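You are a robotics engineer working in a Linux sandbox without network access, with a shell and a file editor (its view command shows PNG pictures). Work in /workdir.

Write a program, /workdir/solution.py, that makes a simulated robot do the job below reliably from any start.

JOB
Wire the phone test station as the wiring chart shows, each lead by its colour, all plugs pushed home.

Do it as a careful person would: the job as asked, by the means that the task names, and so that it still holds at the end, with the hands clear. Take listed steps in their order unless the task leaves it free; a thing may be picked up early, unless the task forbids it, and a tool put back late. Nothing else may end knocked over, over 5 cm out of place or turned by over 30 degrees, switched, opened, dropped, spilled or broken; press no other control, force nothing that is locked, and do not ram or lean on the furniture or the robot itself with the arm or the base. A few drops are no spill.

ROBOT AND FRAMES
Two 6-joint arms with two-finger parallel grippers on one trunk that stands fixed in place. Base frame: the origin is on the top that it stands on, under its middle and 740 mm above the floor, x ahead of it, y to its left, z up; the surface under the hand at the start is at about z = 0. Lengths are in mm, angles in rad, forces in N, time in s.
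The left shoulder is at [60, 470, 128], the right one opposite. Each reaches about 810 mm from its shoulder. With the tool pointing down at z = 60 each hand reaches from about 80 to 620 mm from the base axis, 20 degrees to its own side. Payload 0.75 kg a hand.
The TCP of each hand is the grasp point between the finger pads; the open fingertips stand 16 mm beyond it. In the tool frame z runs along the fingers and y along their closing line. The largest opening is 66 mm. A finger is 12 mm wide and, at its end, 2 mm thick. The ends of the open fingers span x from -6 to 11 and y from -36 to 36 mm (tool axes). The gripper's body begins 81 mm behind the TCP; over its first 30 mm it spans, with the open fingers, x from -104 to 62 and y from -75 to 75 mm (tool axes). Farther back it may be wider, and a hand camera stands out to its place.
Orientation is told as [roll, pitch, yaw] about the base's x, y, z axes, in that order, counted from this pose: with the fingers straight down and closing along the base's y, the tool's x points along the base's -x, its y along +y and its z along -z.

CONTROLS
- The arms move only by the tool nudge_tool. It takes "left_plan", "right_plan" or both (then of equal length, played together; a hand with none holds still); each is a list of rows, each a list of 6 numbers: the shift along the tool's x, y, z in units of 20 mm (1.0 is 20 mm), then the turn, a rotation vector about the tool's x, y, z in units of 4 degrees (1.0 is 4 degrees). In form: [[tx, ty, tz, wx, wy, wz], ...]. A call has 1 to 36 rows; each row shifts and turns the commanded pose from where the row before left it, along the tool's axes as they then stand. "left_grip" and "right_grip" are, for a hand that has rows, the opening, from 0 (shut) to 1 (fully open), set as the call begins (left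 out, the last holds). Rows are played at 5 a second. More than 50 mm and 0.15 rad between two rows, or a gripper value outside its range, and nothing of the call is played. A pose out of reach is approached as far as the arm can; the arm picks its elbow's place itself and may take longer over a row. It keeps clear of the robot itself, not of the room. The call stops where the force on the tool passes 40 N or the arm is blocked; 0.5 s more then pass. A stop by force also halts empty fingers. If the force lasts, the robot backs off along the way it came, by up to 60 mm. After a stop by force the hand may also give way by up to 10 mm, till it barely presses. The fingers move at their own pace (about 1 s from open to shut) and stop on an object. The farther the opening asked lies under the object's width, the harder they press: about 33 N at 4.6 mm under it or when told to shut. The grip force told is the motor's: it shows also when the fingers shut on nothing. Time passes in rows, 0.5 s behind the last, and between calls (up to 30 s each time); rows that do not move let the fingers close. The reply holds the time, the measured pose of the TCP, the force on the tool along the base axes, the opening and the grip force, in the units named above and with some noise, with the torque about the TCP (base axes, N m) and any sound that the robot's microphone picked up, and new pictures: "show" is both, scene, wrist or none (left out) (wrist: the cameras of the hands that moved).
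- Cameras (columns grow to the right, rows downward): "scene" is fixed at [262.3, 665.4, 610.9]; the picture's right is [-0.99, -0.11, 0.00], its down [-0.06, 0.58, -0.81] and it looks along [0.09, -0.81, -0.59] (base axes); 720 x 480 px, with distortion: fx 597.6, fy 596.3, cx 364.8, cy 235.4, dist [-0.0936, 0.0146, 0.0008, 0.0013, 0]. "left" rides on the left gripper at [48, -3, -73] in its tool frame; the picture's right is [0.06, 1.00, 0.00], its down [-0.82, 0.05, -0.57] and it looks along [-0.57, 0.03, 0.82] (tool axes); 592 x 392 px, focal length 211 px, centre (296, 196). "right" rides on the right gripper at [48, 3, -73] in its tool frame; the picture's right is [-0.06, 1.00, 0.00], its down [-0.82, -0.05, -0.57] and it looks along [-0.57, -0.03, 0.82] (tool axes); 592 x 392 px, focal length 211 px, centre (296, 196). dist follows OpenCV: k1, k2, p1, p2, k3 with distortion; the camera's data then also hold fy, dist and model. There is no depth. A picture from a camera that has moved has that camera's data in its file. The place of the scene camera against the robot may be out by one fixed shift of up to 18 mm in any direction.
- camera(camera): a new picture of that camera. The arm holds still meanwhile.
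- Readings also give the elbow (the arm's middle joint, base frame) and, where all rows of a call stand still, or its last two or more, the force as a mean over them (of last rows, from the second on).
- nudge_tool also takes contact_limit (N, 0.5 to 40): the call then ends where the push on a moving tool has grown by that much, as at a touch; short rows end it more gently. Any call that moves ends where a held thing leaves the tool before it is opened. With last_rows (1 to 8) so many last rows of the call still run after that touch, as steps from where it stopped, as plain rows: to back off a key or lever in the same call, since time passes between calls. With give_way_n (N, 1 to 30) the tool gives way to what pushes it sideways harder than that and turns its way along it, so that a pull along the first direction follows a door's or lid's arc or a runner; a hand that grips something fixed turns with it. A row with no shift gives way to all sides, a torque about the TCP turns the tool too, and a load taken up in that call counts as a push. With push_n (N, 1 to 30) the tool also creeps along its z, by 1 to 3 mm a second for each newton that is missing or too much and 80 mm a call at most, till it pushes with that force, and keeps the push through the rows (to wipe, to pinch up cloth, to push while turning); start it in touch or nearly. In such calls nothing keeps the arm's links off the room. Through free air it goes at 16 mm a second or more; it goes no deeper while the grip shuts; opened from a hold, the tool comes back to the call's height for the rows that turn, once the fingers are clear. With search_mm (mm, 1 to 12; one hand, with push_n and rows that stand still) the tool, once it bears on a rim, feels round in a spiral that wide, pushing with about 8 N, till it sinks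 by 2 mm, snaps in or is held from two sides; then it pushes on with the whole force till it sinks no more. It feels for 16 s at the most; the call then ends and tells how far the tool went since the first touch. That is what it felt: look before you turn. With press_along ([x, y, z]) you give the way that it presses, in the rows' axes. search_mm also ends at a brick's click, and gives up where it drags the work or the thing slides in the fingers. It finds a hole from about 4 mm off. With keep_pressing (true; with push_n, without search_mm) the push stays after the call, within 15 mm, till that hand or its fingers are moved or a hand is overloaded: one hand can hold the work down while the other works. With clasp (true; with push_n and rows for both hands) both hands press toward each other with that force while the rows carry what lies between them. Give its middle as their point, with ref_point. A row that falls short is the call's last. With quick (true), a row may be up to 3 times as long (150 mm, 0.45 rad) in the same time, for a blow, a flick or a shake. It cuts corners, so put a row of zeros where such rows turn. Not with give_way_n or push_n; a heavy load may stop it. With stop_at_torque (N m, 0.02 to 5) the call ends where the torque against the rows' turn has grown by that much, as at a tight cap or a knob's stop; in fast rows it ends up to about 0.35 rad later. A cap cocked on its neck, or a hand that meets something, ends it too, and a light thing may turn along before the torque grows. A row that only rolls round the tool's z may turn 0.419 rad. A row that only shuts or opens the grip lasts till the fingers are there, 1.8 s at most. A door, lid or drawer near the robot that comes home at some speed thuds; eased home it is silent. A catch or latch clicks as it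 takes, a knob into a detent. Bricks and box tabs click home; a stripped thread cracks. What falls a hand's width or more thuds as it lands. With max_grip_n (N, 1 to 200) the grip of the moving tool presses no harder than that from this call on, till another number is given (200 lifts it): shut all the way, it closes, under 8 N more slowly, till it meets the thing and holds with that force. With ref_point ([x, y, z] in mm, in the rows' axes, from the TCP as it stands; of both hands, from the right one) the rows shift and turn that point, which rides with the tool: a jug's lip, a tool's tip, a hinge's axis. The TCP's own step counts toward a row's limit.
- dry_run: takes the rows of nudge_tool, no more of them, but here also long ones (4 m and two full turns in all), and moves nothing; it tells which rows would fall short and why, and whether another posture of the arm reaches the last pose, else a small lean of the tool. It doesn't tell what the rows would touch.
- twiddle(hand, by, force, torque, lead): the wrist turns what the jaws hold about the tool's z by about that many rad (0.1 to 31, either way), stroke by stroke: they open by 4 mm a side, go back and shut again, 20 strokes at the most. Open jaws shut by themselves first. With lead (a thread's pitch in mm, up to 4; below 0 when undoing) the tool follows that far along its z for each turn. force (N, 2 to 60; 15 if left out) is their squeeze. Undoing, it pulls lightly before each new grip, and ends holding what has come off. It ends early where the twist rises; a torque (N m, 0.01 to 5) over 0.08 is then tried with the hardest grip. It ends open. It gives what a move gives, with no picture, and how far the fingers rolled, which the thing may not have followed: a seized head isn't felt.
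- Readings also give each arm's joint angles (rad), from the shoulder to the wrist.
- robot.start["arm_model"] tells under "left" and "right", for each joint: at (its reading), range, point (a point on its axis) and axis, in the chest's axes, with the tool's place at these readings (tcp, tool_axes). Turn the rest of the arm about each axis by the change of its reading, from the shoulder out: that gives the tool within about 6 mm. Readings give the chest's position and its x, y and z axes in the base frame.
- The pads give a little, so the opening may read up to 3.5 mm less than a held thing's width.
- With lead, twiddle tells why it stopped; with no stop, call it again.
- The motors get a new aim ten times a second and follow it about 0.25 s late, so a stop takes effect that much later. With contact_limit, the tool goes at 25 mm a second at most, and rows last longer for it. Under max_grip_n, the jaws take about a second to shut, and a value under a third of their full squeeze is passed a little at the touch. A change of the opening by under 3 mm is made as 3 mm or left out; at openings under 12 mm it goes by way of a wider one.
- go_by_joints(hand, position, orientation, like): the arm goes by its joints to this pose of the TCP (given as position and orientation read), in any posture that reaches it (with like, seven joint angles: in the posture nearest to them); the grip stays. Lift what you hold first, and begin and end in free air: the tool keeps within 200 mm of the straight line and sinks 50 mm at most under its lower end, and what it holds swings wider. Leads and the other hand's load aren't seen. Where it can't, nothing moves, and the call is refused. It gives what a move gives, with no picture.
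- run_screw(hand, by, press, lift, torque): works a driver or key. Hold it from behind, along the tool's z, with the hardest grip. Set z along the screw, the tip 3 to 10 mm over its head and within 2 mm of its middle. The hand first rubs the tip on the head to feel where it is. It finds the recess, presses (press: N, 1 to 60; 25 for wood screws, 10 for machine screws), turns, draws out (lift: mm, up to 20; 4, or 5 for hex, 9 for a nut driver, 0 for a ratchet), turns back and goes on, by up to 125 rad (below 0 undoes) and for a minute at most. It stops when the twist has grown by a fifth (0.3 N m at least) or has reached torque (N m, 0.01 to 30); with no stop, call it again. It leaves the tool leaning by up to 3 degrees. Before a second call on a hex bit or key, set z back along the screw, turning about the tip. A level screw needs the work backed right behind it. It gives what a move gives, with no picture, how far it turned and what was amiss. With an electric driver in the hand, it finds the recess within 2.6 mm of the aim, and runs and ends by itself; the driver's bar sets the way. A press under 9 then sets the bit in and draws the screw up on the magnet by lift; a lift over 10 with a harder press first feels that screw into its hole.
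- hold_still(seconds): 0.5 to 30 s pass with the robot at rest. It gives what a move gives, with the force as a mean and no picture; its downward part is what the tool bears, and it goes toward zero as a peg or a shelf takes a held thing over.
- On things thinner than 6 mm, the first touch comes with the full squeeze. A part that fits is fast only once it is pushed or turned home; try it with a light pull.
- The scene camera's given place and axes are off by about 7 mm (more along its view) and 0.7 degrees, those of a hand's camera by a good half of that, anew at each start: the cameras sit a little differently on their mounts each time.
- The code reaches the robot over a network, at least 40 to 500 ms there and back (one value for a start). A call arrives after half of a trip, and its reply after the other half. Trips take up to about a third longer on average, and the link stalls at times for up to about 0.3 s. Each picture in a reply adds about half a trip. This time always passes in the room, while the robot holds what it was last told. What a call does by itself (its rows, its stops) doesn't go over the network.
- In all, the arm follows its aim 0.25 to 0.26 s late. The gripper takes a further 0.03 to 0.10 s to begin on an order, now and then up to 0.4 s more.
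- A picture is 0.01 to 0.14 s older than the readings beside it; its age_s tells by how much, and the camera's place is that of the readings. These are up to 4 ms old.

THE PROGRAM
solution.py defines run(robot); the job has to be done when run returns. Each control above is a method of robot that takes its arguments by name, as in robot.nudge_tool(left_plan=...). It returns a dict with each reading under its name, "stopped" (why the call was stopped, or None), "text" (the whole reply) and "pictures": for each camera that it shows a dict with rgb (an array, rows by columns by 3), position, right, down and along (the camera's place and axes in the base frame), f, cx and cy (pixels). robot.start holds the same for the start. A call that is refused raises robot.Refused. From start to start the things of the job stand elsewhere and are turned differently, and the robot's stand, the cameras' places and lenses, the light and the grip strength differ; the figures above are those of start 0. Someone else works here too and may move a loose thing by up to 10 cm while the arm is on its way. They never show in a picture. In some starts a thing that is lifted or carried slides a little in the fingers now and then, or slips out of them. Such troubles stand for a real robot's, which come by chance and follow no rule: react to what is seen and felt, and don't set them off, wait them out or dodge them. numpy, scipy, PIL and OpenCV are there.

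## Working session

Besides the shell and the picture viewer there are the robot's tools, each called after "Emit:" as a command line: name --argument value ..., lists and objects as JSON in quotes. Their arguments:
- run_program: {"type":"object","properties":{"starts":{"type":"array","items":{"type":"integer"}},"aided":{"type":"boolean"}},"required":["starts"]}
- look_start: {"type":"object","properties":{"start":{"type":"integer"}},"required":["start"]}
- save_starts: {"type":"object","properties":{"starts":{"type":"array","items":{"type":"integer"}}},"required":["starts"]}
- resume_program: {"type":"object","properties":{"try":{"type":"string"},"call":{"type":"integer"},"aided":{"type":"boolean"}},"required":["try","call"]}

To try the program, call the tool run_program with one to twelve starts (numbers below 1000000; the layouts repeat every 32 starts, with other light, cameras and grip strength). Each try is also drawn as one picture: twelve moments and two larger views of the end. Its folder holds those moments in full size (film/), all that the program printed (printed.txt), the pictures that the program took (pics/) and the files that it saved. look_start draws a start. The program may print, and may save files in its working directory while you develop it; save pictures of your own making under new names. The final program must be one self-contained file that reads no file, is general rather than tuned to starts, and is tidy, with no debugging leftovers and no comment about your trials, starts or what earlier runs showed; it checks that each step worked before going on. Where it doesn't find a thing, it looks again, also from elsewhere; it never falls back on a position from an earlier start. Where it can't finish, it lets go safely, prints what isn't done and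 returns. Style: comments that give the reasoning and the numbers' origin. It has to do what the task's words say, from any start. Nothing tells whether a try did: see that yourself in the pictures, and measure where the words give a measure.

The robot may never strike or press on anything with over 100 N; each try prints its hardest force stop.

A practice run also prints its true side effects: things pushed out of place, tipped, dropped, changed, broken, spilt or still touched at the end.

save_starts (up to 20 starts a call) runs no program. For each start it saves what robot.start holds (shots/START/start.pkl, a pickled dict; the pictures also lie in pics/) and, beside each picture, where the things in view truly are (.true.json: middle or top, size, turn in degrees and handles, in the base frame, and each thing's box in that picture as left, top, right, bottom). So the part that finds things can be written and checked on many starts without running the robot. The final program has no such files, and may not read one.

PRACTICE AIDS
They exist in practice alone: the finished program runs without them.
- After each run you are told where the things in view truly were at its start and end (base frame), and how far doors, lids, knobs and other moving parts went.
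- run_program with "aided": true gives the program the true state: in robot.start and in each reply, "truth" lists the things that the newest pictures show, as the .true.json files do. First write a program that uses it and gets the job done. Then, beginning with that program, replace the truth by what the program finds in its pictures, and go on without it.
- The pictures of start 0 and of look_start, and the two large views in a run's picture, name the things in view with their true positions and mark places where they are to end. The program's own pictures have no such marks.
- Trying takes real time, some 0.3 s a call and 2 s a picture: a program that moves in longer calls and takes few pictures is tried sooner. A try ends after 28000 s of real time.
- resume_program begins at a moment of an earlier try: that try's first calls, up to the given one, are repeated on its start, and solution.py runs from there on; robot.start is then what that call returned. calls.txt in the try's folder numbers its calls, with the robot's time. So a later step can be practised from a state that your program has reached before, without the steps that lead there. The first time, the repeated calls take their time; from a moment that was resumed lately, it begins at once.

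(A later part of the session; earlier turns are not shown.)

```bash
cd /workdir && cat src/b_shapes.py src/c_hand.py
```

```text
# ---------------------------------------------------------------- models of what is seen
# A model is a table of points on a thing's edges. Each row: the point (on the axis of the
# edge's rounding), the normals of the two faces that meet there, the rounding's radius, the
# colour weights under which the inside is higher than the outside, and 1 for a flat border
# (there the second normal points outward in the face).

DARK, WARM, RED, GREEN = (-.33, -.33, -.33), (.7, 0, -.7), (.7, -.7, 0), (-.7, .7, 0)
BLUE, YELLOW, WHITE = (-.7, 0, .7), (.35, .35, -.7), (-1.5, 0, 1.7)
X, Y, Z = np.eye(3)


def edge(start, end, first, second, radius, colour, count, flat=0):
    along = np.linspace(start, end, 2 * count + 1)[1::2]
    return np.hstack([along, np.tile(np.r_[first, second, radius, colour, flat], (count, 1))])


def box_edges(low, high, radius, colour, counts, corner=0.0):
    """The twelve edges of a rounded box; `corner` is a larger radius of the upright ones."""
    low, high, rows = np.array(low, float), np.array(high, float), []
    middle, half, corner = (low + high) / 2, (high - low) / 2, max(corner, radius)
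    for a, b, c in ((0, 1, 2), (1, 2, 0), (2, 0, 1)):
        r = corner if a == 2 else radius
        run = np.eye(3)[a] * (half[a] - (radius if a == 2 else corner))
        for first in (np.eye(3)[b], -np.eye(3)[b]):
            for second in (np.eye(3)[c], -np.eye(3)[c]):
                centre = middle + first * (half[b] - r) + second * (half[c] - r)
                rows.append(edge(centre - run, centre + run, first, second, r, colour, counts[a]))
    return np.vstack(rows)


def panel_edges(near, far, width, height, colour, counts, corner=2.0):
    """The border of a level rectangle, such as a screen."""
    rows = []
    for x, out in ((near, -X), (far, X)):
        rows.append(edge((x, corner - width / 2, height), (x, width / 2 - corner, height),
                         Z, out, 0, colour, counts[1], 1))
    for s in (-1, 1):
        rows.append(edge((near + corner, s * width / 2, height), (far - corner, s * width / 2, height),
                         Z, s * Y, 0, colour, counts[0], 1))
    return np.vstack(rows)


class Device:
    """A box of the station. Its frame: under the middle of the front, x into it, z up."""

    def __init__(self, size, colour, place, screen=None, screen_colour=DARK, foot=0.0,
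                 radius=2.5, corner=0.0):
        depth, width, height = size
        self.low, self.high = np.array([0, -width / 2, foot]), np.array([depth, width / 2, height])
        self.place = place
        parts = [box_edges(self.low, self.high, radius, colour, (12, 12, 2 if foot else 6), corner)]
        if screen is not None:
            parts.append(panel_edges(*screen, height, screen_colour, (8, 10), corner or 2.0))
        self.edges = np.vstack(parts)


def phone(colour, place):
    return Device((152, 76, 48), colour, place, (5, 143.5, 66), -np.array(colour) + np.array(DARK) / 2,
                  foot=33.7, radius=2.0, corner=10.0)


# Sizes and places along the row were measured from hand camera pictures, to about half a millimetre.
DEVICES = {
    "reader": Device((119, 69.5, 56), WARM, 275, (9, 34.5, 55.5)),
    "computer": Device((124, 124, 63), DARK, 160, (27.5, 96, 104.5)),
    "green phone": phone(GREEN, 40),
    "pink phone": phone(RED, -60),
    "meter": Device((69.5, 94, 59), DARK, -175, (15, 54, 74.5)),
    "charger": Device((100, 65.5, 59), WHITE, -275),
}


# ---------------------------------------------------------------- pictures

class View:
    """A hand camera's picture, scaled so that the bench top is (1, 1, 1)."""

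    def __init__(self, picture, free):
        self.f = picture["f"]
        self.centre = np.array([picture["cx"], picture["cy"]]) - 0.5
        self.free = free
        rgb = picture["rgb"].astype(np.float32)
        self.rgb = rgb / bench_colour(rgb, free)
        self.size = np.array(rgb.shape[1::-1])

    def project(self, points):
        """Pixels of points in the camera's frame."""
        return self.centre + self.f * points[..., :2] / np.maximum(points[..., 2:], 1.0)

    def sample(self, pixels, image=None):
        flat = np.asarray(pixels, np.float32).reshape(-1, 2)
        padded = np.zeros((-(-len(flat) // 1024) * 1024 or 1024, 2), np.float32)
        padded[:len(flat)] = flat
        image = self.rgb if image is None else image
        values = cv2.remap(image, padded.reshape(-1, 1024, 2), None, cv2.INTER_LINEAR)
        return values.reshape((-1,) + image.shape[2:])[:len(flat)].reshape(pixels.shape[:-1] + image.shape[2:])

    def sees(self, pixels):
        return self.sample(pixels, self.free) > 0.99

    def without(self, mask):
        """The same picture, with more of it marked as covered."""
        view = copy.copy(self)
        view.free = self.free * (mask < 0.5)
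        return view

    def outline(self, edges, pose):
        """The visible edge points of a model at this pose in the camera's frame: their rows,
        their places in the model, their pixels and the outward directions in the picture."""
        eye = -pose[:3, :3].T @ pose[:3, 3]
        points, first, second, flat = edges[:, :3], edges[:, 3:6], edges[:, 6:9], edges[:, 13] > 0
        tangent = np.cross(first, second)
        ray = points - eye
        ray /= np.linalg.norm(ray, axis=1)[:, None]
        out = np.cross(tangent, ray)
        across = np.linalg.norm(out, axis=1)
        out *= (np.sign(np.sum(out * np.where(flat[:, None], second, first + second), 1))
                / np.maximum(across, 1e-6))[:, None]
        shown = np.where(flat, np.sum(first * ray, 1) < -0.15,
                         (np.sum(out * first, 1) > 0) & (np.sum(out * second, 1) > 0))
        points = points + edges[:, 9:10] * out
        seen = apply(pose, points)
        rows = np.flatnonzero(shown & (across > 0.2) & (seen[:, 2] > 20))
        points, seen = points[rows], seen[rows]
        pixels = self.project(seen)
        run = self.project(seen + tangent[rows] @ pose[:3, :3].T * 0.1) - pixels
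        normals = run[:, ::-1] * [1, -1] / np.maximum(np.linalg.norm(run, axis=1), 1e-9)[:, None]
        outward = self.project(seen + out[rows] @ pose[:3, :3].T * 0.1) - pixels
        return rows, points, pixels, normals * np.sign(np.sum(normals * outward, 1))[:, None]

    def find_edges(self, pixels, normals, colours, reach, least=0.02):
        """For each point, the step in colour nearest to it along its normal: where it lies,
        and whether there is one."""
        steps = np.arange(-reach - 1.5, reach + 1.6, 0.5)
        line = pixels[:, None] + normals[:, None] * steps[:, None]
        side = normals[:, None, ::-1] * [1, -1]
        profile = sum(self.sample(line + k * side) for k in (-1, 0, 1)) / 3
        profile = np.einsum("nsc,nc->ns", profile, colours)
        slope = (profile[:, :-4] - profile[:, 4:]) / 2
        steps = steps[2:-2]
        middle = slope[:, 1:-1]
        peaks = (middle >= slope[:, :-2]) & (middle > slope[:, 2:]) & self.sees(line)[:, 3:-3]
        merit = np.where(peaks, middle, 0) * np.exp(-0.5 * (steps[1:-1] / reach) ** 2 * 2)
        best = merit.argmax(1) + 1
        n = np.arange(len(pixels))
        before, top, after = slope[n, best - 1], slope[n, best], slope[n, best + 1]
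        offset = steps[best] + 0.25 * (before - after) / np.minimum(before - 2 * top + after, -1e-6)
        found = (merit.max(1, initial=0) > 0) & (top > least) & self.sees(pixels)
        return pixels + normals * offset[:, None], found

    def misfit(self, seen, targets, normals):
        """How far points in the camera's frame lie off their edges (pixels), and how that
        changes as they shift along the camera's axes."""
        off = np.sum((self.project(seen) - targets) * normals, 1)
        slope = np.c_[normals, -np.sum(normals * seen[:, :2], 1) / seen[:, 2]] * (self.f / seen[:, 2:])
        return off, slope


def bench_colour(rgb, free):
    """The commonest pale, slightly warm colour in the picture."""
    pixels = rgb[::3, ::3][free[::3, ::3] > 0] + 1
    red, blue = np.log(pixels[:, 0] / pixels[:, 1]), np.log(pixels[:, 2] / pixels[:, 1])
    pale = pixels[(np.abs(red - 0.13) < 0.2) & (np.abs(blue + 0.23) < 0.25) & (pixels[:, 1] > 60)]
    return np.median(pale if len(pale) > 100 else pixels, axis=0).astype(np.float32)


def robust(off, scale):
    """Weights that fade out edges far off the rest."""
    return 1 / (1 + (off / scale) ** 2) ** 2


def hidden(points, eye, low, high):
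    """Whether a box stands between the eye and the points (all in the box's frame)."""
    ray = points - eye
    ray = np.where(np.abs(ray) < 1e-6, 1e-6, ray)
    a, b = (low - eye) / ray, (high - eye) / ray
    enter, leave = np.minimum(a, b).max(1), np.maximum(a, b).min(1)
    return (enter < leave) & (enter < 1) & (leave > 0)


# ---------------------------------------------------------------- hands

# A finger's outline in the tool's frame, y counted outward from half the opening. These corners
# were triangulated from hand camera pictures at several openings, with the tip set 16 mm out.
FINGER_ROOT, TIP_FAR, TIP_NEAR, FINGER_BACK = np.array(
    [[-17.7, 4.9, -40.0], [1.2, 0.0, 14.0], [11.0, 0.6, 16.0], [17.8, 17.7, -20.0]])


def gripper_points(opening):
    """Points on the fingers, the camera and the gripper's body, in the tool's frame."""
    finger = np.array([[11, 2, 16], [1, 2, 14], [15, 10, -2], [-8, 4, -12], [18, 18, -20], [-18, 8, -40], [30, 35, -50]])
    points = np.vstack([finger + Y * opening / 2,
                        [[72, 25, -62], [35, 25, -55], [62, 75, -81], [-20, 75, -81], [-104, 75, -81], [-104, 0, -81]]])
    return np.vstack([points, points * [1, -1, 1]])


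class Hand(Arm):
    """An arm with its camera."""

    def __init__(self, robot, side):
        super().__init__(robot, side)
        self.sign = 1 if side == "left" else -1
        picture = robot.start["pictures"][side]
        axes = np.transpose([picture["right"], picture["down"], picture["along"]])
        self.mount = invert(self.pose) @ frame(Rotation.from_matrix(axes).as_matrix(), picture["position"])

    def finger(self, s):
        corners = np.array([FINGER_ROOT, TIP_FAR, TIP_NEAR, FINGER_BACK])
        return (corners + [0, self.opening / 2, 0]) * [1, s, 1]

    def view(self, margin=2):
        """The newest picture, with the part that the gripper covers marked."""
        picture = self.reply["pictures"][self.side]
        height, width = picture["rgb"].shape[:2]
        covered = np.zeros((height, width), np.uint8)
        for s in (-1, 1):
            seen = apply(invert(self.mount), self.finger(s))
            root, far, near, back = [picture["cx"], picture["cy"]] + picture["f"] * seen[:, :2] / seen[:, 2:] - 0.5
            up = (root - far) / np.linalg.norm(root - far)
            out = (back - near) / np.linalg.norm(back - near)
            # Some 35 pixels beyond the tip the finger's carriage takes over from its back.
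            knee = near + out * 110
            outline = [far + up * 600, far, near, knee, knee + [s * 600, 0], knee + [s * 600, 600]]
            cv2.fillPoly(covered, [np.int32(np.round(np.array(outline) * 16))], 1, shift=4)
        covered[[0, -1]], covered[:, [0, -1]] = 1, 1
        covered = cv2.dilate(covered, np.ones((2 * margin + 1,) * 2, np.uint8))
        return View(picture, (1 - covered).astype(np.float32))

    def finger_points(self):
        """Points on the fingers' outline, the outline's run there, and a way that is outward."""
        points, runs, outs = [], [], []
        for s in (-1, 1):
            root, far, near, back = self.finger(s)
            for a, b, count, out in ((far, root, 14, (-s, 0)), (near, far, 4, (-s, 0)),
                                     (near, (near + back) / 2, 10, (0, -1))):
                points += list(np.linspace(a, b, count + 2)[1:-1])
                runs += [(b - a) / np.linalg.norm(b - a)] * count
                outs += [out] * count
        return np.array(points), np.array(runs), np.array(outs)

    def find_mount(self):
        """Fits the camera's place to the fingers' outline: it is told up to 8 mm wrong."""
        picture = self.reply["pictures"][self.side]
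        view = View(picture, np.pad(np.ones(np.subtract(picture["rgb"].shape[:2], 2), np.float32), 1))
        points, runs, outs = self.finger_points()
        seen = apply(invert(self.mount), points)
        run = view.project(seen + 0.1 * runs @ self.mount[:3, :3]) - view.project(seen)
        normals = run[:, ::-1] * [1, -1] / np.linalg.norm(run, axis=1)[:, None]
        normals *= np.sign(np.sum(normals * outs, 1))[:, None]
        steps = np.arange(-12, 12.1, 1.0)
        shifts = np.stack(np.meshgrid(steps, steps, steps), -1).reshape(-1, 1, 3)
        pixels = view.project(seen + shifts)
        grey = np.minimum(view.rgb.mean(2), 0.7)
        contrast = view.sample(pixels + 2 * normals, grey) - view.sample(pixels - 2 * normals, grey)
        shift = shifts[contrast.sum(1).argmax(), 0]
        for reach in (4, 3, 2, 2):
            targets, found = view.find_edges(view.project(seen + shift), normals,
                                             np.tile(DARK, (len(seen), 1)), reach, 0.08)
            off, slope = view.misfit(seen + shift, targets, normals)
            weights = found * robust(off, reach / 2)
            shift = shift - np.linalg.solve(slope.T * weights @ slope + 0.01 * np.eye(3), slope.T * weights @ off)
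        share = np.mean(found & (np.abs(off) < 0.8))
        if share > 0.6:
            self.mount = shifted(self.mount, -self.mount[:3, :3] @ shift)
        return share
```

```bash
cd /workdir && cat src/d_world.py src/f_sockets.py
```

```text
# ---------------------------------------------------------------- the map

class World:
    """Where the station stands and how far each hand truly is from its readings.

    One Kalman filter holds both. Its state: the station's x, y and heading, then for each arm
    six joint offsets and a rest of shift and turn that changes as the arm moves.
    """

    OFFSETS = np.radians([0.7, 0.7, 0.7, 3.0, 3.0, 3.0])
    REST = np.r_[3.0, 3.0, 3.0, np.radians([0.7, 0.7, 0.7])]

    def __init__(self, hands):
        self.first = {hand.side: 3 + 12 * k for k, hand in enumerate(hands)}
        self.state = np.r_[400.0, np.zeros(26)]
        self.spread = np.diag(np.r_[150.0, 150.0, 0.2, np.tile(np.r_[self.OFFSETS, self.REST], 2)] ** 2)
        self.last = {hand.side: hand.pose for hand in hands}

    @property
    def station(self):
        return frame(about_z(self.state[2]), (*self.state[:2], 0))

    def devices(self):
        return {name: self.station @ shifted(np.eye(4), Y * device.place) for name, device in DEVICES.items()}

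    def tool(self, hand):
        """The tool's true pose."""
        errors = self.state[self.first[hand.side]:][:12]
        return moved(hand.forward(hand.q + errors[:6])[0], errors[6:])

    def camera(self, hand):
        return self.tool(hand) @ hand.mount

    def reading(self, hand, pose, q):
        """The joint readings near q at which the tool truly has this pose, or None."""
        errors = self.state[self.first[hand.side]:][:12]
        q = hand.inverse(moved(pose, -errors[6:]), q + errors[:6])
        return None if q is None else q - errors[:6]

    def catch_up(self, hand):
        """The farther the arm has gone, the less is known about the rest of its error."""
        step = gap(self.last[hand.side], hand.pose)
        self.last[hand.side] = hand.pose
        doubt = 1 - np.exp(-(np.linalg.norm(step[:3]) + 200 * np.linalg.norm(step[3:]) + 3) / 400)
        rest = self.first[hand.side] + 6 + np.arange(6)
        keep = np.ones(len(self.state))
        keep[rest] = np.sqrt(1 - doubt)
        self.state = self.state * keep
        self.spread = self.spread * np.outer(keep, keep)
        self.spread[rest, rest] += doubt * self.REST ** 2

    def match(self, view, camera, poses, reach):
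        """The devices' visible edge points (in the station's frame), where the picture has an
        edge near each, its normal, and whether there was one."""
        parts = []
        for name, pose in poses.items():
            rows, points, pixels, normals = view.outline(DEVICES[name].edges, invert(camera) @ pose)
            clear = view.sees(pixels)
            for other in poses:
                if other != name:
                    into = invert(poses[other])
                    clear &= ~hidden(apply(into @ pose, points), apply(into, camera[:3, 3]),
                                     DEVICES[other].low - 1, DEVICES[other].high + 1)
            parts.append(np.c_[points + Y * DEVICES[name].place, pixels, normals, DEVICES[name].edges[rows, 10:13]][clear])
        points, pixels, normals, colours = np.split(np.vstack(parts), [3, 5, 7], axis=1)
        targets, found = view.find_edges(pixels, normals, colours, reach)
        return points, targets, normals, found

    def rough_places(self, view, camera):
        """Slides each device's outline over the bench and takes the best-fitting row of them."""
        into = invert(camera)
        xs, ys = np.arange(240, 580, 4.0), np.arange(-560, 560, 4.0)
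        soft = cv2.GaussianBlur(view.rgb, (0, 0), 1.2)
        scores = {}
        for name, device in DEVICES.items():
            score = np.zeros((len(xs), len(ys)), np.float32)
            # The outline changes with the view, so it is drawn anew for each tile of places.
            for i in range(0, len(xs), 17):
                for j in range(0, len(ys), 14):
                    grid = np.stack(np.meshgrid(xs[i:i + 17], ys[j:j + 14], [0.0], indexing="ij"), -1)[:, :, 0]
                    if abs(grid[..., 1].mean() - device.place) > 260:
                        continue
                    rows, points, _, normals = view.outline(device.edges[::2], into @ frame(np.eye(3), grid.mean((0, 1))))
                    pixels = view.project(apply(into, grid[:, :, None] + points))
                    step = view.sample(pixels - 2 * normals, soft) - view.sample(pixels + 2 * normals, soft)
                    step = np.sum(step * device.edges[::2][rows, 10:13], -1)
                    score[i:i + 17, j:j + 14] = np.sum(np.clip(step / 0.2, -1, 1) * view.sees(pixels), -1) / max(len(rows), 1)
            scores[name] = score
        names = list(DEVICES)
        window = np.ones((13, 13), np.uint8)      # a device is within 24 mm of where its neighbour says
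        gaps = [int(round((DEVICES[a].place - DEVICES[b].place) / 4)) for a, b in zip(names, names[1:])]
        totals = [scores[names[0]]]
        for name, cells in zip(names[1:], gaps):
            totals.append(scores[name] + np.roll(cv2.dilate(totals[-1], window), -cells, 1))
        allowed, places = np.ones_like(totals[0]), {}
        for name, total, cells in zip(names[::-1], totals[::-1], gaps[::-1] + [0]):
            i, j = np.unravel_index(np.where(allowed > 0, total, -9).argmax(), total.shape)
            if scores[name][i, j] > 0.2:
                places[name] = frame(np.eye(3), (xs[i], ys[j], 0))
            allowed = np.zeros_like(total)
            allowed[i, j] = 1
            allowed = np.roll(cv2.dilate(allowed, window), cells, 1)
        return places

    def equations(self, hand, view, spots, targets, normals):
        """The misfit of points of the station and its slope against the state."""
        tool = self.tool(hand)
        camera, spots = tool @ hand.mount, apply(self.station, spots)
        off, slope = view.misfit(apply(invert(camera), spots), targets, normals)
        slope = slope @ camera[:3, :3].T
        full, h = np.zeros((len(off), len(self.state))), self.first[hand.side]
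        full[:, :2], full[:, 2] = slope[:, :2], np.cross(spots - self.station[:3, 3], slope)[:, 2]
        full[:, h + 6:h + 12] = -np.c_[slope, np.cross(spots - tool[:3, 3], slope)]
        full[:, h:h + 6] = full[:, h + 6:h + 12] @ hand.forward(hand.q + self.state[h:h + 6])[1]
        return off, full

    def observe(self, hand, view, reaches=(6, 4, 3, 2, 2), rough=None, least=0.5):
        """Updates the map from a picture, if at least that share of the edges then fits.
        `rough` is a first match that doesn't rest on the map."""
        self.catch_up(hand)
        before, known = self.state, np.linalg.inv(self.spread)
        for reach in reaches:
            points, targets, normals, found = rough or self.match(view, self.camera(hand), self.devices(), reach)
            for scale in ((1e3, 1e3, 30, 12, reach) if rough else (reach, reach / 2)):
                off, slope = self.equations(hand, view, points, targets, normals)
                # Neighbouring points share their errors, so each counts as good to a pixel only.
                weights = found * robust(off, scale)
                information = known + slope.T * weights @ slope
                self.state = self.state + np.linalg.solve(information, known @ (before - self.state) - slope.T * weights @ off)
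            rough = None
        fitting = np.sum(found & (np.abs(off) < 1.0))
        self.fit = int(fitting), len(off)  # DEV
        if fitting < max(15, least * len(off)):
            self.state = before
            return False
        self.spread = np.linalg.inv(information)
        return True

    def survey(self, hand, view):
        """Finds the station in a picture whose pose may be several degrees off."""
        for pitch, yaw in ((0, 0), (0, 1), (0, -1), (1, 0), (-1, 0), (1, 1), (-1, -1), (1, -1), (-1, 1)):
            camera = moved(self.camera(hand), np.r_[0, 0, 0, 0, 0.07 * pitch, 0.12 * yaw])
            places = self.rough_places(view, camera)
            if len(places) >= 3 and self.observe(hand, view, (6, 8, 6, 5, 4, 3, 2, 2),
                                                 self.match(view, camera, places, 6), 0.7):
                return True
        return False


# ---------------------------------------------------------------- sockets

class Socket:
    """A socket 40 mm over the bench. Its frame: the middle of the mouth, x inward, z up."""

    MOUTHS = {WIDE: (13.6, 6.0), NARROW: (9.5, 3.8)}      # inside a bright rim 0.7 mm wide

    def __init__(self, name, device, offset, kind):
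        self.name, self.device, self.kind = name, device, kind
        self.place = frame(np.eye(3), (0, DEVICES[device].place + offset, 40.0))

    def find(self, view, camera, pose, reach=3.0):
        """The pose, shifted on the device's front to where the picture shows rim and hole, or None."""
        grain, margin = 0.2, 2.4
        half = np.array(self.MOUTHS[self.kind]) / 2
        local = invert(camera) @ pose
        cells, spare = np.int32((half + margin) / grain), int(reach / grain)
        y, z = np.meshgrid(*(np.arange(-n - spare, n + spare + 1) * grain for n in cells), indexing="ij")
        pixels = view.project(apply(local, np.stack([0 * y, y, z], -1)))
        patch, covered = view.sample(pixels), np.float32(~view.sees(pixels))
        # The picture is blurred by most of a pixel, which is more along the foreshortened way.
        blur = [0.7 / np.linalg.norm(np.diff(pixels, axis=axis), axis=-1).mean() for axis in (1, 0)]
        inner = np.s_[spare:-spare, spare:-spare]
        hole, outer = (cv2.GaussianBlur(np.float32(np.clip((half[0] + rim - np.abs(y[inner])) / grain + 0.5, 0, 1)
                                                   * np.clip((half[1] + rim - np.abs(z[inner])) / grain + 0.5, 0, 1)),
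                                        (0, 0), blur[0], sigmaY=blur[1]) for rim in (0, 0.7))
        shapes = np.array([hole, outer - hole])
        shapes -= shapes.mean((1, 2), keepdims=True)
        ones = np.ones_like(hole)
        sums = np.array([[cv2.matchTemplate(plane, shape, cv2.TM_CCORR) for plane in cv2.split(patch)] for shape in shapes])
        levels = np.einsum("ab,bcij->acij", np.linalg.inv(np.einsum("aij,bij->ab", shapes, shapes)), sums)
        explained = np.sum(levels * sums, (0, 1))
        total = sum(cv2.matchTemplate(plane ** 2, ones, cv2.TM_CCORR)
                    - cv2.matchTemplate(plane, ones, cv2.TM_CCORR) ** 2 / ones.size for plane in cv2.split(patch))
        score = explained / (total + 1e-4 * ones.size) * (np.sum(levels[1] - levels[0], 0) > 0)
        i, j = np.unravel_index(score.argmax(), score.shape)
        self.score = score[i, j]  # DEV
        if score[i, j] < 0.45 or not (0 < i < 2 * spare and 0 < j < 2 * spare) \
                or cv2.matchTemplate(covered, ones, cv2.TM_CCORR)[i, j] > 0.05 * ones.size:
            return None
        fine = [0.5 * (a - c) / (a - 2 * b + c) for a, b, c in (score[i - 1:i + 2, j], score[i, j - 1:j + 2])]
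        return pose @ shifted(np.eye(4), np.r_[0, np.array([i, j]) - spare + fine] * grain)


SOCKETS = {socket.name: socket for socket in (
    Socket("battery reader LINK", "reader", 0, NARROW),
    Socket("computer READER", "computer", 28, WIDE),
    Socket("computer PHONE", "computer", -28, WIDE),
    Socket("green phone", "green phone", 0, NARROW),
    Socket("pink phone", "pink phone", 0, NARROW),
    Socket("meter OUT", "meter", 24, WIDE),
    Socket("meter IN", "meter", -24, NARROW),
    Socket("charger POWER", "charger", 0, WIDE))}
```

```bash
cd /workdir && cat src/e_plugs.py
```

```text
# ---------------------------------------------------------------- plugs and cables

RELIEF, CABLE = 10.0, 3.5       # the strain relief's length and the cable's thickness


class Kind:
    """A size of plug. Its frame: the middle of the body's front, x along the nose, z up."""

    def __init__(self, name, length, width, height, nose):
        self.name, self.length, self.width, self.height, self.nose = name, length, width, height, nose
        self.low, self.high = np.array([-length, -width / 2, -height / 2]), np.array([0, width / 2, height / 2])
        # Corner points of the body, less its rounding, and of the strain relief.
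        ring = np.array([[0, np.cos(a), np.sin(a)] for a in np.arange(12) * np.pi / 6])
        self.parts = [np.vstack([lattice(*zip(self.low + cut, self.high - cut)) for cut in 0.8 * (1 - np.eye(3))]),
                      np.vstack([3.25 * ring - length * X, 2.25 * ring - (length + RELIEF) * X])]

    def edges(self, colour):
        """The body's edges and those of the strain relief, which tapers from 6.5 to 4.5 mm."""
        parts = [box_edges(self.low, self.high, 1.2, colour, (8, 6, 2))]
        for back, radius in ((3, 2.95), (5, 2.75), (7, 2.55), (9, 2.35)):
            spot = (-self.length - back, 0, 0)
            parts += [edge(spot, spot, a, b, radius, colour, 1) for a in (Y, -Y) for b in (Z, -Z)]
        return np.vstack(parts)


WIDE, NARROW = Kind("wide", 24, 17, 9, 9), Kind("narrow", 23, 12, 8, 7)
LEADS = {"yellow": YELLOW, "black": DARK, "red": RED, "blue": BLUE}
PLUG_EDGES = {(colour, kind): kind.edges(LEADS[colour]) for colour in LEADS for kind in (WIDE, NARROW)}


class Plug:
    def __init__(self, colour, kind, pose, merit=1.0):
        self.colour, self.kind, self.pose, self.merit = colour, kind, pose, merit

    @property
    def middle(self):
        return apply(self.pose, (-self.kind.length / 2, 0, 0))

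    @property
    def heading(self):
        return np.arctan2(self.pose[1, 0], self.pose[0, 0])

    @property
    def foot(self):
        """A level frame under the body's front."""
        return frame(about_z(self.heading), (*self.pose[:2, 3], self.middle[2] - self.kind.height / 2))

    def at(self, pose, merit=1.0):
        return Plug(self.colour, self.kind, pose, merit)

    def outline(self, view, pose):
        """The outline at this pose in the camera's frame, less what the plug itself covers."""
        edges, kind = PLUG_EDGES[self.colour, self.kind], self.kind
        rows, points, pixels, normals = view.outline(edges, pose)
        eye = invert(pose)[:3, 3]
        beyond = points + 60 * (points - eye) / np.linalg.norm(points - eye, axis=1)[:, None]
        relief = edges[rows, 9] > 2
        clear = np.where(relief, ~hidden(beyond, eye, kind.low - 0.8, kind.high + 0.8),
                         ~hidden(beyond, eye, np.array([-kind.length - 40, -3.6, -3.6]),
                                 np.array([-kind.length, 3.6, 3.6])))
        return points[clear], pixels[clear], normals[clear]


def likeness(rgb, colour):
    """From 0 to 1, how much each pixel has a lead's colour."""
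    red, green, blue = np.moveaxis(rgb, -1, 0)
    top = rgb.max(-1)
    if colour == "black":
        return np.clip((0.68 - top) / 0.3, 0, 1) * np.clip(2 - 5 * (top - rgb.min(-1)) / (top + 0.15), 0, 1)
    lead = {"yellow": np.minimum(red, green) - blue, "red": red - np.maximum(green, blue),
            "blue": blue - np.maximum(red, green)}[colour]
    return np.clip((lead / (top + 0.15) - 0.08) / 0.27, 0, 1)


def disc(size):
    return cv2.getStructuringElement(cv2.MORPH_ELLIPSE, (size, size))


class Sight:
    """What a picture shows of the leads, given the camera's pose."""

    def __init__(self, view, camera, devices):
        self.view, self.camera, self.into = view, camera, invert(camera)
        self.like = {colour: np.float32(likeness(view.rgb, colour)) for colour in LEADS}
        rays = np.c_[(lattice(*(np.arange(0, n, 2) for n in view.size)) - view.centre) / view.f,
                     np.ones(view.size.prod() // 4)] @ camera[:3, :3].T
        bench = rays[:, 2] < -0.1
        ground = camera[:3, 3] + rays * (camera[2, 3] / np.maximum(-rays[:, 2], 0.1))[:, None]
        for name, pose in devices.items():
            bench &= ~hidden(apply(invert(pose), ground), apply(invert(pose), camera[:3, 3]),
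                             DEVICES[name].low * [1, 1, 0] - 3, DEVICES[name].high + 3)
        self.bench = view.free * np.kron(bench.reshape(view.size // 2).T, np.ones((2, 2), np.float32))
        # Shadows and the mat are dark too, but broader than any plug.
        black = self.like["black"] - cv2.morphologyEx(self.like["black"] * self.bench, cv2.MORPH_OPEN, np.ones((41, 41)))
        self.slim = {colour: like * self.bench for colour, like in {**self.like, "black": black}.items()}
        self.leads = {**self.slim, "black": 2 * self.slim["black"] - 1}

    def pixels(self, points):
        return self.view.project(apply(self.into, points))

    def read(self, image, points):
        return self.view.sample(self.pixels(points), image)

    def foreign(self, colour):
        """Where other leads lie on the bench."""
        others = np.max([like for other, like in self.leads.items() if other != colour], 0)
        return np.uint8((others > 0.5) & (others > self.like[colour]))

    def past_others(self, colour):
        """The picture less what other leads cover, with their blurred rims."""
        return self.view.without(cv2.dilate(cv2.morphologyEx(self.foreign(colour), cv2.MORPH_OPEN, disc(3)), disc(3)))

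    def slide(self, view, plug, shifts):
        """Slides the outline by these shifts in the plug's axes, to where it best parts the
        lead's colour from the rest."""
        local, like = self.into @ plug.pose, self.like[plug.colour]
        points, _, normals = plug.outline(view, local)
        pixels = view.project(apply(local, points + shifts[:, None]))
        step = max(1.3, 1.5 * view.f / max(local[2, 3], 20)) * normals
        contrast = (view.sample(pixels - step, like) - view.sample(pixels + step, like)) * view.sees(pixels)
        score = contrast.sum(1) / max(len(points), 1)
        return plug.at(plug.pose @ shifted(np.eye(4), shifts[score.argmax()]), score.max())

    def fit(self, view, plug, doubt, reaches=(3, 2, 2), first=None):
        """Fits a plug's pose to its edges, beginning at `first`. The rows of `doubt` are the
        ways in which it may be off, in its own axes. The merit is the share of edges that fit."""
        known, start = np.linalg.inv(doubt.T @ doubt), self.into @ plug.pose
        change = np.zeros(6) if first is None else gap(np.eye(4), invert(plug.pose) @ first.pose)
        for reach in reaches:
            points, pixels, normals = plug.outline(view, start @ moved(np.eye(4), change))
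            visible = view.sees(pixels)
            if visible.sum() < 6:
                return plug.at(plug.pose, 0.0)
            targets, found = view.find_edges(pixels, normals, np.tile(LEADS[plug.colour], (len(points), 1)), reach, 0.04)
            for scale in (reach, reach / 2):
                now = start @ moved(np.eye(4), change)
                off, slope = view.misfit(apply(now, points), targets, normals)
                slope = slope @ now[:3, :3]
                slope = np.c_[slope, np.cross(points, slope)]
                weights = found * robust(off, scale) / 0.6 ** 2
                change = change - np.linalg.solve(known + slope.T * weights @ slope, known @ change + slope.T * weights @ off)
        return plug.at(plug.pose @ moved(np.eye(4), change), np.sum(found & (np.abs(off) < 0.9)) / visible.sum())

    def judge(self, view, plug):
        """From 0 to 1: colour inside the outline, none outside it, and a cable that leaves at the back."""
        local, like = self.into @ plug.pose, self.like[plug.colour]
        points, pixels, normals = plug.outline(view, local)
        step = max(1.3, 1.2 * view.f / max(local[2, 3], 20)) * normals
        seen = view.sees(pixels + step)
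        if len(seen) == 0 or seen.mean() < 0.35 or self.view.sees(pixels + step).mean() < 0.55:
            return plug.at(plug.pose, 0.0)
        contrast = (view.sample(pixels - step, like) - view.sample(pixels + step, like))[seen].mean()
        fan = np.radians(np.arange(-40, 41, 8))[:, None, None]
        cable = (-plug.kind.length - RELIEF, 0, -1.5) + np.array([3, 7, 11, 15])[:, None] * (np.sin(fan) * Y - np.cos(fan) * X)
        cable = view.project(apply(local, cable))
        tail = np.where(view.sees(cable), view.sample(cable, like), 0.5).mean(1).max()
        return plug.at(plug.pose, contrast * (0.6 + 0.4 * min(1.0, tail / 0.6)) * (1 + plug.merit) / 2
                       * min(1.0, 0.65 + 0.5 * seen.mean()))

    def find(self, colour, kinds):
        """The plugs of one colour that lie on the bench within 300 mm of the camera, best first."""
        view = self.past_others(colour)
        eye, steps = self.camera[:3, 3], np.arange(-270, 270, 1.5)
        grid = lattice(eye[0] + steps, eye[1] + steps, [6]).reshape(len(steps), -1, 3)
        near = np.linalg.norm(grid - eye, axis=-1) < 300
        flat = np.float32(self.read(self.slim[colour], grid) * near)
        covered = self.read(self.view.free - view.free, grid)
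        flat = np.maximum(flat, np.minimum(cv2.morphologyEx(flat, cv2.MORPH_CLOSE, disc(9)), covered))
        # A body fills a 7 mm square, which no cable does, but not much of a 45 mm square.
        thick = cv2.GaussianBlur(cv2.erode(flat, np.ones((5, 5))), (0, 0), 3) - cv2.blur(flat, (31, 31)) * 0.6
        peaks = np.argwhere((thick > 0.05) & (thick >= cv2.dilate(thick, np.ones((15, 15)))))
        shifts, doubt = lattice(np.arange(-8, 8.1, 2), np.arange(-4.5, 4.6, 1.5), [0]), np.diag([5, 5, 0.3, 0.03, 0.02, 0.3])
        plugs = []
        self.dbg = flat, thick, peaks  # DEV
        for i, j in sorted(peaks, key=lambda peak: -thick[tuple(peak)])[:12]:
            trials = []
            for kind in kinds:
                poses = [frame(about_z(heading), (*grid[i, j, :2], kind.height / 2)) @ along(kind.length / 2)
                         for heading in np.radians(np.arange(0, 360, 10))]
                slid = [self.slide(view, Plug(colour, kind, pose), shifts) for pose in poses]
                best = int(np.argmax([plug.merit for plug in slid]))
                opposite = max((slid[(best + k) % 36] for k in (17, 18, 19)), key=lambda plug: plug.merit)
                trials += [self.judge(view, self.fit(view, plug, doubt)) for plug in (slid[best], opposite)]
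            plugs.append(max(trials, key=lambda plug: plug.merit))
        return sorted(plugs, key=lambda plug: -plug.merit)

    def track(self, plug, reach, height):
        """Finds a plug again within `reach` of where it was seen; `height` is the doubt in its z."""
        view, steps = self.past_others(plug.colour), np.arange(-reach, reach + 0.1, 1.0)
        slid = self.slide(view, plug, lattice(steps, steps, [0]))
        return self.judge(view, self.fit(view, slid, np.diag([3, 3, height, 0.05, 0.03, 0.08]), (4, 3, 2, 2)))

    def between_pads(self, plug):
        """Fits the silhouette of a held plug. The pads let it shift along them and pitch, and
        its stiff cable may have lifted its tail by 20 degrees. Only the bench counts as background."""
        local, kind = self.into @ plug.pose, plug.kind
        corner = np.int32(self.view.project(apply(local, (-14, 0, 0)))) - 50
        window = np.s_[corner[1]:corner[1] + 100, corner[0]:corner[0] + 100]
        evidence = (2 * self.like[plug.colour] - 1) * self.past_others(plug.colour).free
        evidence = np.where(evidence > 0, evidence * self.bench, evidence if plug.colour != "black" else evidence * self.bench)[window]
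        # The cable goes on where the strain relief ends, so a stripe as wide as it tells nothing.
        stripe = self.view.project(apply(local, lattice((-14, -45), (-2, 2), [0]))) - corner
        cv2.fillConvexPoly(evidence, cv2.convexHull(np.int32(np.round(stripe))), 0)
        evidence = cv2.resize(evidence, None, fx=4, fy=4)
        ray = apply(invert(plug.pose), self.camera[:3, 3]) + 10 * X
        ray = ray * [1, 0, 1] / np.hypot(ray[0], ray[2])
        ways = np.array([np.r_[np.cross(ray, Y), 0, 0, 0], np.r_[ray, 0, 0, 0], np.r_[0, 0, -4, 0, 1, 0] * 0.07])

        def score(change):
            shape = np.zeros(evidence.shape, np.uint8)
            for part in kind.parts:
                pixels = self.view.project(apply(local @ moved(np.eye(4), change), part)) - corner
                cv2.fillConvexPoly(shape, cv2.convexHull(np.int32(np.round(4 * pixels + 1.5))), 1)
            return evidence[shape > 0].sum() / 16 - 2 * np.sum((change[[0, 2, 4]] / [2, 1.2, 0.2]) ** 2)

        best = max(lattice(np.arange(-7, 7.1), [0], np.arange(-7, 9)) @ ways, key=score)
        for step in (0.7, 0.5, 0.3, 0.2, 0.1):
            best = max(best + lattice(*[np.arange(-2, 3) * step] * 3) * [1, 2, 1] @ ways, key=score)
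        return plug.at(plug.pose @ moved(np.eye(4), best), score(best))

    def trail(self, plug, count=40):
        """Follows the plug's cable over the bench in steps of 4 mm, as far as it shows."""
        own = np.where(self.bench > 0, np.maximum(self.like[plug.colour], 0.4 * self.foreign(plug.colour)), 0.4)
        own = cv2.GaussianBlur(np.float32(own), (0, 0), 1.2)
        paths = np.array([[[*apply(plug.pose, (2 - plug.kind.length - RELIEF, 0, 0))[:2], 2.5]]])
        headings, totals, bends = np.array([plug.heading + np.pi]), np.zeros(1), np.linspace(-0.3, 0.3, 7)
        for _ in range(count):
            headings = (headings[:, None] + bends).ravel()
            paths = np.repeat(paths, len(bends), 0)
            ends = paths[:, -1] + 4 * np.c_[np.cos(headings), np.sin(headings), 0 * headings]
            totals = (totals[:, None] - 4 * bends ** 2).ravel() + self.read(own, ends)
            order = np.argsort(-totals)
            # Of paths that have come to the same place and heading, only the best goes on.
            _, firsts = np.unique(np.round(np.c_[ends[:, :2] / 0.7, headings / 0.1])[order], axis=0, return_index=True)
            best = order[np.sort(firsts)[:120]]
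            paths, headings, totals = np.concatenate([paths, ends[:, None]], 1)[best], headings[best], totals[best]
        lost = np.flatnonzero(np.convolve(self.read(own, paths[0]) < 0.25, np.ones(2), "valid") > 1)
        return paths[0][:max(2, lost[0])] if len(lost) else paths[0]

    def clutter(self, plug=None, trail=None):
        """Where the picture shows any lead, less this plug and the first stretch of its cable."""
        if plug is None:
            return np.float32(np.max(list(self.leads.values()), 0) > 0.5)
        kind, own = plug.kind, np.zeros(self.bench.shape, np.uint8)
        for front, back, half in ((kind.nose + 1.5, 0, kind.width / 2), (1.5, -kind.length - 1.5, kind.width / 2 + 1.5),
                                  (0, -kind.length - RELIEF - 2, 5)):
            corners = apply(plug.pose, lattice((front, back), (-half, half), (-kind.height / 2, kind.height / 2)))
            cv2.fillConvexPoly(own, cv2.convexHull(np.int32(np.round(self.pixels(corners)))), 1)
        for start, end, depth in zip(trail, trail[1:], apply(self.into, trail)[:, 2]):
            ends = np.int32(np.round(self.pixels(np.array([start, end]))))
            cv2.line(own, *map(tuple, ends.tolist()), 1, int(2 * CABLE * self.view.f / max(depth, 40)) + 1)
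        foreign = self.foreign(plug.colour)
        if plug.colour != "black":
            # The plug's own nose and shadow are dark, but they don't reach on beyond it as a black cable does.
            black = np.uint8(self.leads["black"] > 0.5)
            count, labels = cv2.connectedComponents(black)
            stray = np.bincount(labels[(own == 0) & (black > 0)], minlength=count) < 40
            foreign[stray[labels] & (black > 0)] = 0
        return np.float32((foreign > 0) | (self.leads[plug.colour] > 0.5) & (own == 0))
```

```bash
cd /workdir && cat x12.py; cat off.py; cat t5.py; cat show.py; ls runs | tail -30
```

```text
def run(robot):
    job = resume(robot, RUN, CALL); hand = job.busy; socket = SOCKETS[NAME]; nose = socket.kind.nose
    grip = Grip(hand, 0.5, socket.kind)
    def before(distance, dy=0, dz=0):
        return job.mouth(socket) @ shifted(np.eye(4), (-nose - distance, dy, dz)) @ invert(job.held.pose)
    def off(): return apply(invert(job.mouth(socket)) @ job.world.tool(hand) @ job.held.pose, (nose, 0, 0))
    def approach(dy, dz):
        for d in (20, 20):
            if off()[0] > -8: job.go(hand, shifted(job.world.tool(hand), -d * X), pace=8, free=False)
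        job.go(hand, before(24), pace=8)
        job.go(hand, before(16), pace=8, show='wrist'); job.look(hand); job.refit(grip)
        for k in range(4):
            job.go(hand, before(12, dy, dz), before(2.5, dy, dz), pace=4)
            if np.hypot(*(off()[1:] - (dy, dz))) < 1.0: break
        hand.heard = ''
        return off(), k
    def loaded(aim, force):
        J = hand.forward(hand.q)[1]
        return moved(aim, J @ (J[:3].T @ np.array(force, float) / 1000 / np.array([75, 250, 200, 50, 100, 25])))
    for rep in range(10):
        a, k = approach(0, 0); t = hand.reply['t']; f = lambda: hand.reply[hand.side + '_contact_force']
        touch = shifted(hand.aim, X * (0.5 - a[0]))
        hand.play([touch] * 2); b = off(); fb = f()
        hand.play([loaded(touch, (n, 0, 0)) for n in (1, 2, 3, 4, 5, 6, 6)]); c = off(); fc = f()
        note(k, a, 'touch', b, fb, 'load', c, fc, gap(touch, hand.aim)[:3])
        base = hand.aim
        for rad in (3, 5):
            if off()[0] > 1.5: break
            hand.play([shifted(base, rad * np.array([-0.8 * np.cos(t) * -hand.sign, np.cos(t), np.sin(t)]) * [1,1,1]) for t in np.linspace(0, 4 * np.pi, 25)] + [base] * 2)
            note('      wiggle', off(), f())
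        hand.play([touch] * 2)
import glob
exec(''.join(open(f).read() for f in sorted(glob.glob('/workdir/src/[a-y]_*.py'))))
from vw import log,pic,up,lab,crop,montage,load
import time
note=print
np.set_printoptions(suppress=True,precision=2,linewidth=220)
class Fake:
    def __init__(s,o): s.start=o
def dec(o):
    o=dict(o);o['pictures']={c:{**p,'rgb':cv2.imdecode(p['rgb'],1)} for c,p in o['pictures'].items()};return o
def base(view,z): return cv2.resize(np.uint8(np.clip(view.rgb,0,1.4)**.7*200*(0.6+0.4*view.free[...,None])),None,fx=z,fy=z,interpolation=cv2.INTER_CUBIC)
def draw(W,hand,view,z=2,im=None):
    im=base(view,z);p=W.match(view,W.camera(hand),W.devices(),2)[0]
    for u in view.project(apply(invert(W.camera(hand))@W.station,p)): dot(im,u,z)
    return im
def dot(im,u,z,c=(255,0,255),r=1.0): cv2.circle(im,tuple(int(v) for v in np.round(((u+.5)*z-.5)*16)),int(16*r),c,-1,cv2.LINE_AA,4)
class Replay:
    """plays a logged run back to the program, whatever it asks for"""
    Refused=RuntimeError
    def __init__(s,L): s.L=L;s.n=0;s.start=dec(L[0][2])
    def __getattr__(s,name):
        def f(**k):
            s.n+=1
            if s.n>=len(s.L): raise StopIteration
            assert s.L[s.n][0]==name,(s.n,name,s.L[s.n][0])
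            o=s.L[s.n][2]
            return dec(o) if o.get('pictures') else o
        return f
def deg(g): return np.r_[g[:3], np.degrees(g[3:])]
import pickle
exec('def _restore'+open('/workdir/dev.py').read().split('def _restore')[1].split('def _getattr')[0])
def states(run,start):
    out={}
    with open(glob.glob(f'/workdir/runs/{run:03d}_start{start}')[0]+'/states.pk','rb') as f:
        while True:
            try: n,s=pickle.load(f); out[n]=s
            except EOFError: return out
class Run:
    def __init__(s,run,start): s.L=log(run,start); s.S=states(run,start)
    def job(s,n):
        R=Fake(None); R.n=n; o=s.L[n][2]; return _restore(R,s.S[n],dec(o) if o.get('pictures') else o)
    def sight(s,n):
        J=s.job(n); H=[h for h in J.hands if h.side in s.L[n][2]['pictures']][0]
        return J,H,Sight(H.view(),J.world.camera(H),J.world.devices())
def outl(im,S,plug,z,c=(255,0,255)):
    for u in plug.outline(S.view,S.into@plug.pose)[1]: dot(im,u,z,c)
def grey(a,z): return cv2.resize(np.uint8(np.clip(a,0,1)*255)[...,None].repeat(3,2),None,fx=z,fy=z,interpolation=cv2.INTER_NEAREST)
from off import *
import sys
ims=[]
def sil(im,S,p,z,c=(255,0,255)):
    for part in p.kind.parts:
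        cv2.polylines(im,[cv2.convexHull(np.int32(np.round((S.pixels(apply(p.pose,part))+.5)*z-.5)))],True,c,1)
if __name__=='__main__':
 for start,ns in ((0,(16,30,47,62,78,140,167,193,220,247,262,293)),):
  R=Run(13,start)
  for n in ns:
    J,H,S=R.sight(n); S=Sight(H.view(1),S.camera,J.world.devices()); z=4; im=base(S.view,z); T=J.world.tool(H)
    t=time.time(); p0=J.held.at(T@J.held.pose); p=S.between_pads(p0)
    print(n,round(time.time()-t,2),round(p.merit,2),deg(gap(np.eye(4),invert(p0.pose)@p.pose)))
    sil(im,S,p,z)
    c=S.pixels(apply(p0.pose,(-14,0,0)))*z
    x,y=np.int32(c); ims.append(lab(up(im[y-200:y+200,x-160:x+160]),n))
 montage(ims,4,'view/a.png')
import sys
from off import *
def sheet(run,start,idx,box=None,z=1.0,cols=4,path='view/a.png',gamma=0.7):
    L=log(run,start); ims=[]
    for i in idx:
        if i>=len(L) or not L[i][2].get('pictures'): continue
        im=up(pic(L,i)['rgb'])
        if box: im=im[box[1]:box[3],box[0]:box[2]]
        im=np.uint8((im/255.)**gamma*255)
        ims.append(lab(cv2.resize(im,None,fx=z,fy=z,interpolation=cv2.INTER_CUBIC if z>1 else cv2.INTER_AREA),i))
    montage(ims,cols,path)
if __name__=='__main__':
    a=sys.argv; idx=[]
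    for w in a[3].split(','):
        idx+=list(range(int(w.split('-')[0]),int(w.split('-')[1])+1)) if '-' in w else [int(w)]
    if len(a)>4 and a[4]=='c': sheet(int(a[1]),int(a[2]),idx,(216,130,376,290),2.0,4)
    elif len(a)>4 and a[4]=='f': sheet(int(a[1]),int(a[2]),idx,None,1.0,2)
    else: sheet(int(a[1]),int(a[2]),idx,None,0.7,3)
004_start0
005_start0
006_start12
006_start2
007_start12
007_start2
008_start12
009_start2
010_start2
011_start0
011_start1
011_start10
011_start11
011_start13
011_start3
011_start4
011_start5
011_start6
011_start7
011_start8
011_start9
012_start2
013_start0
013_start2
014_start0
015_start0
016_start0
017_start0
018_start0
019_start0
```

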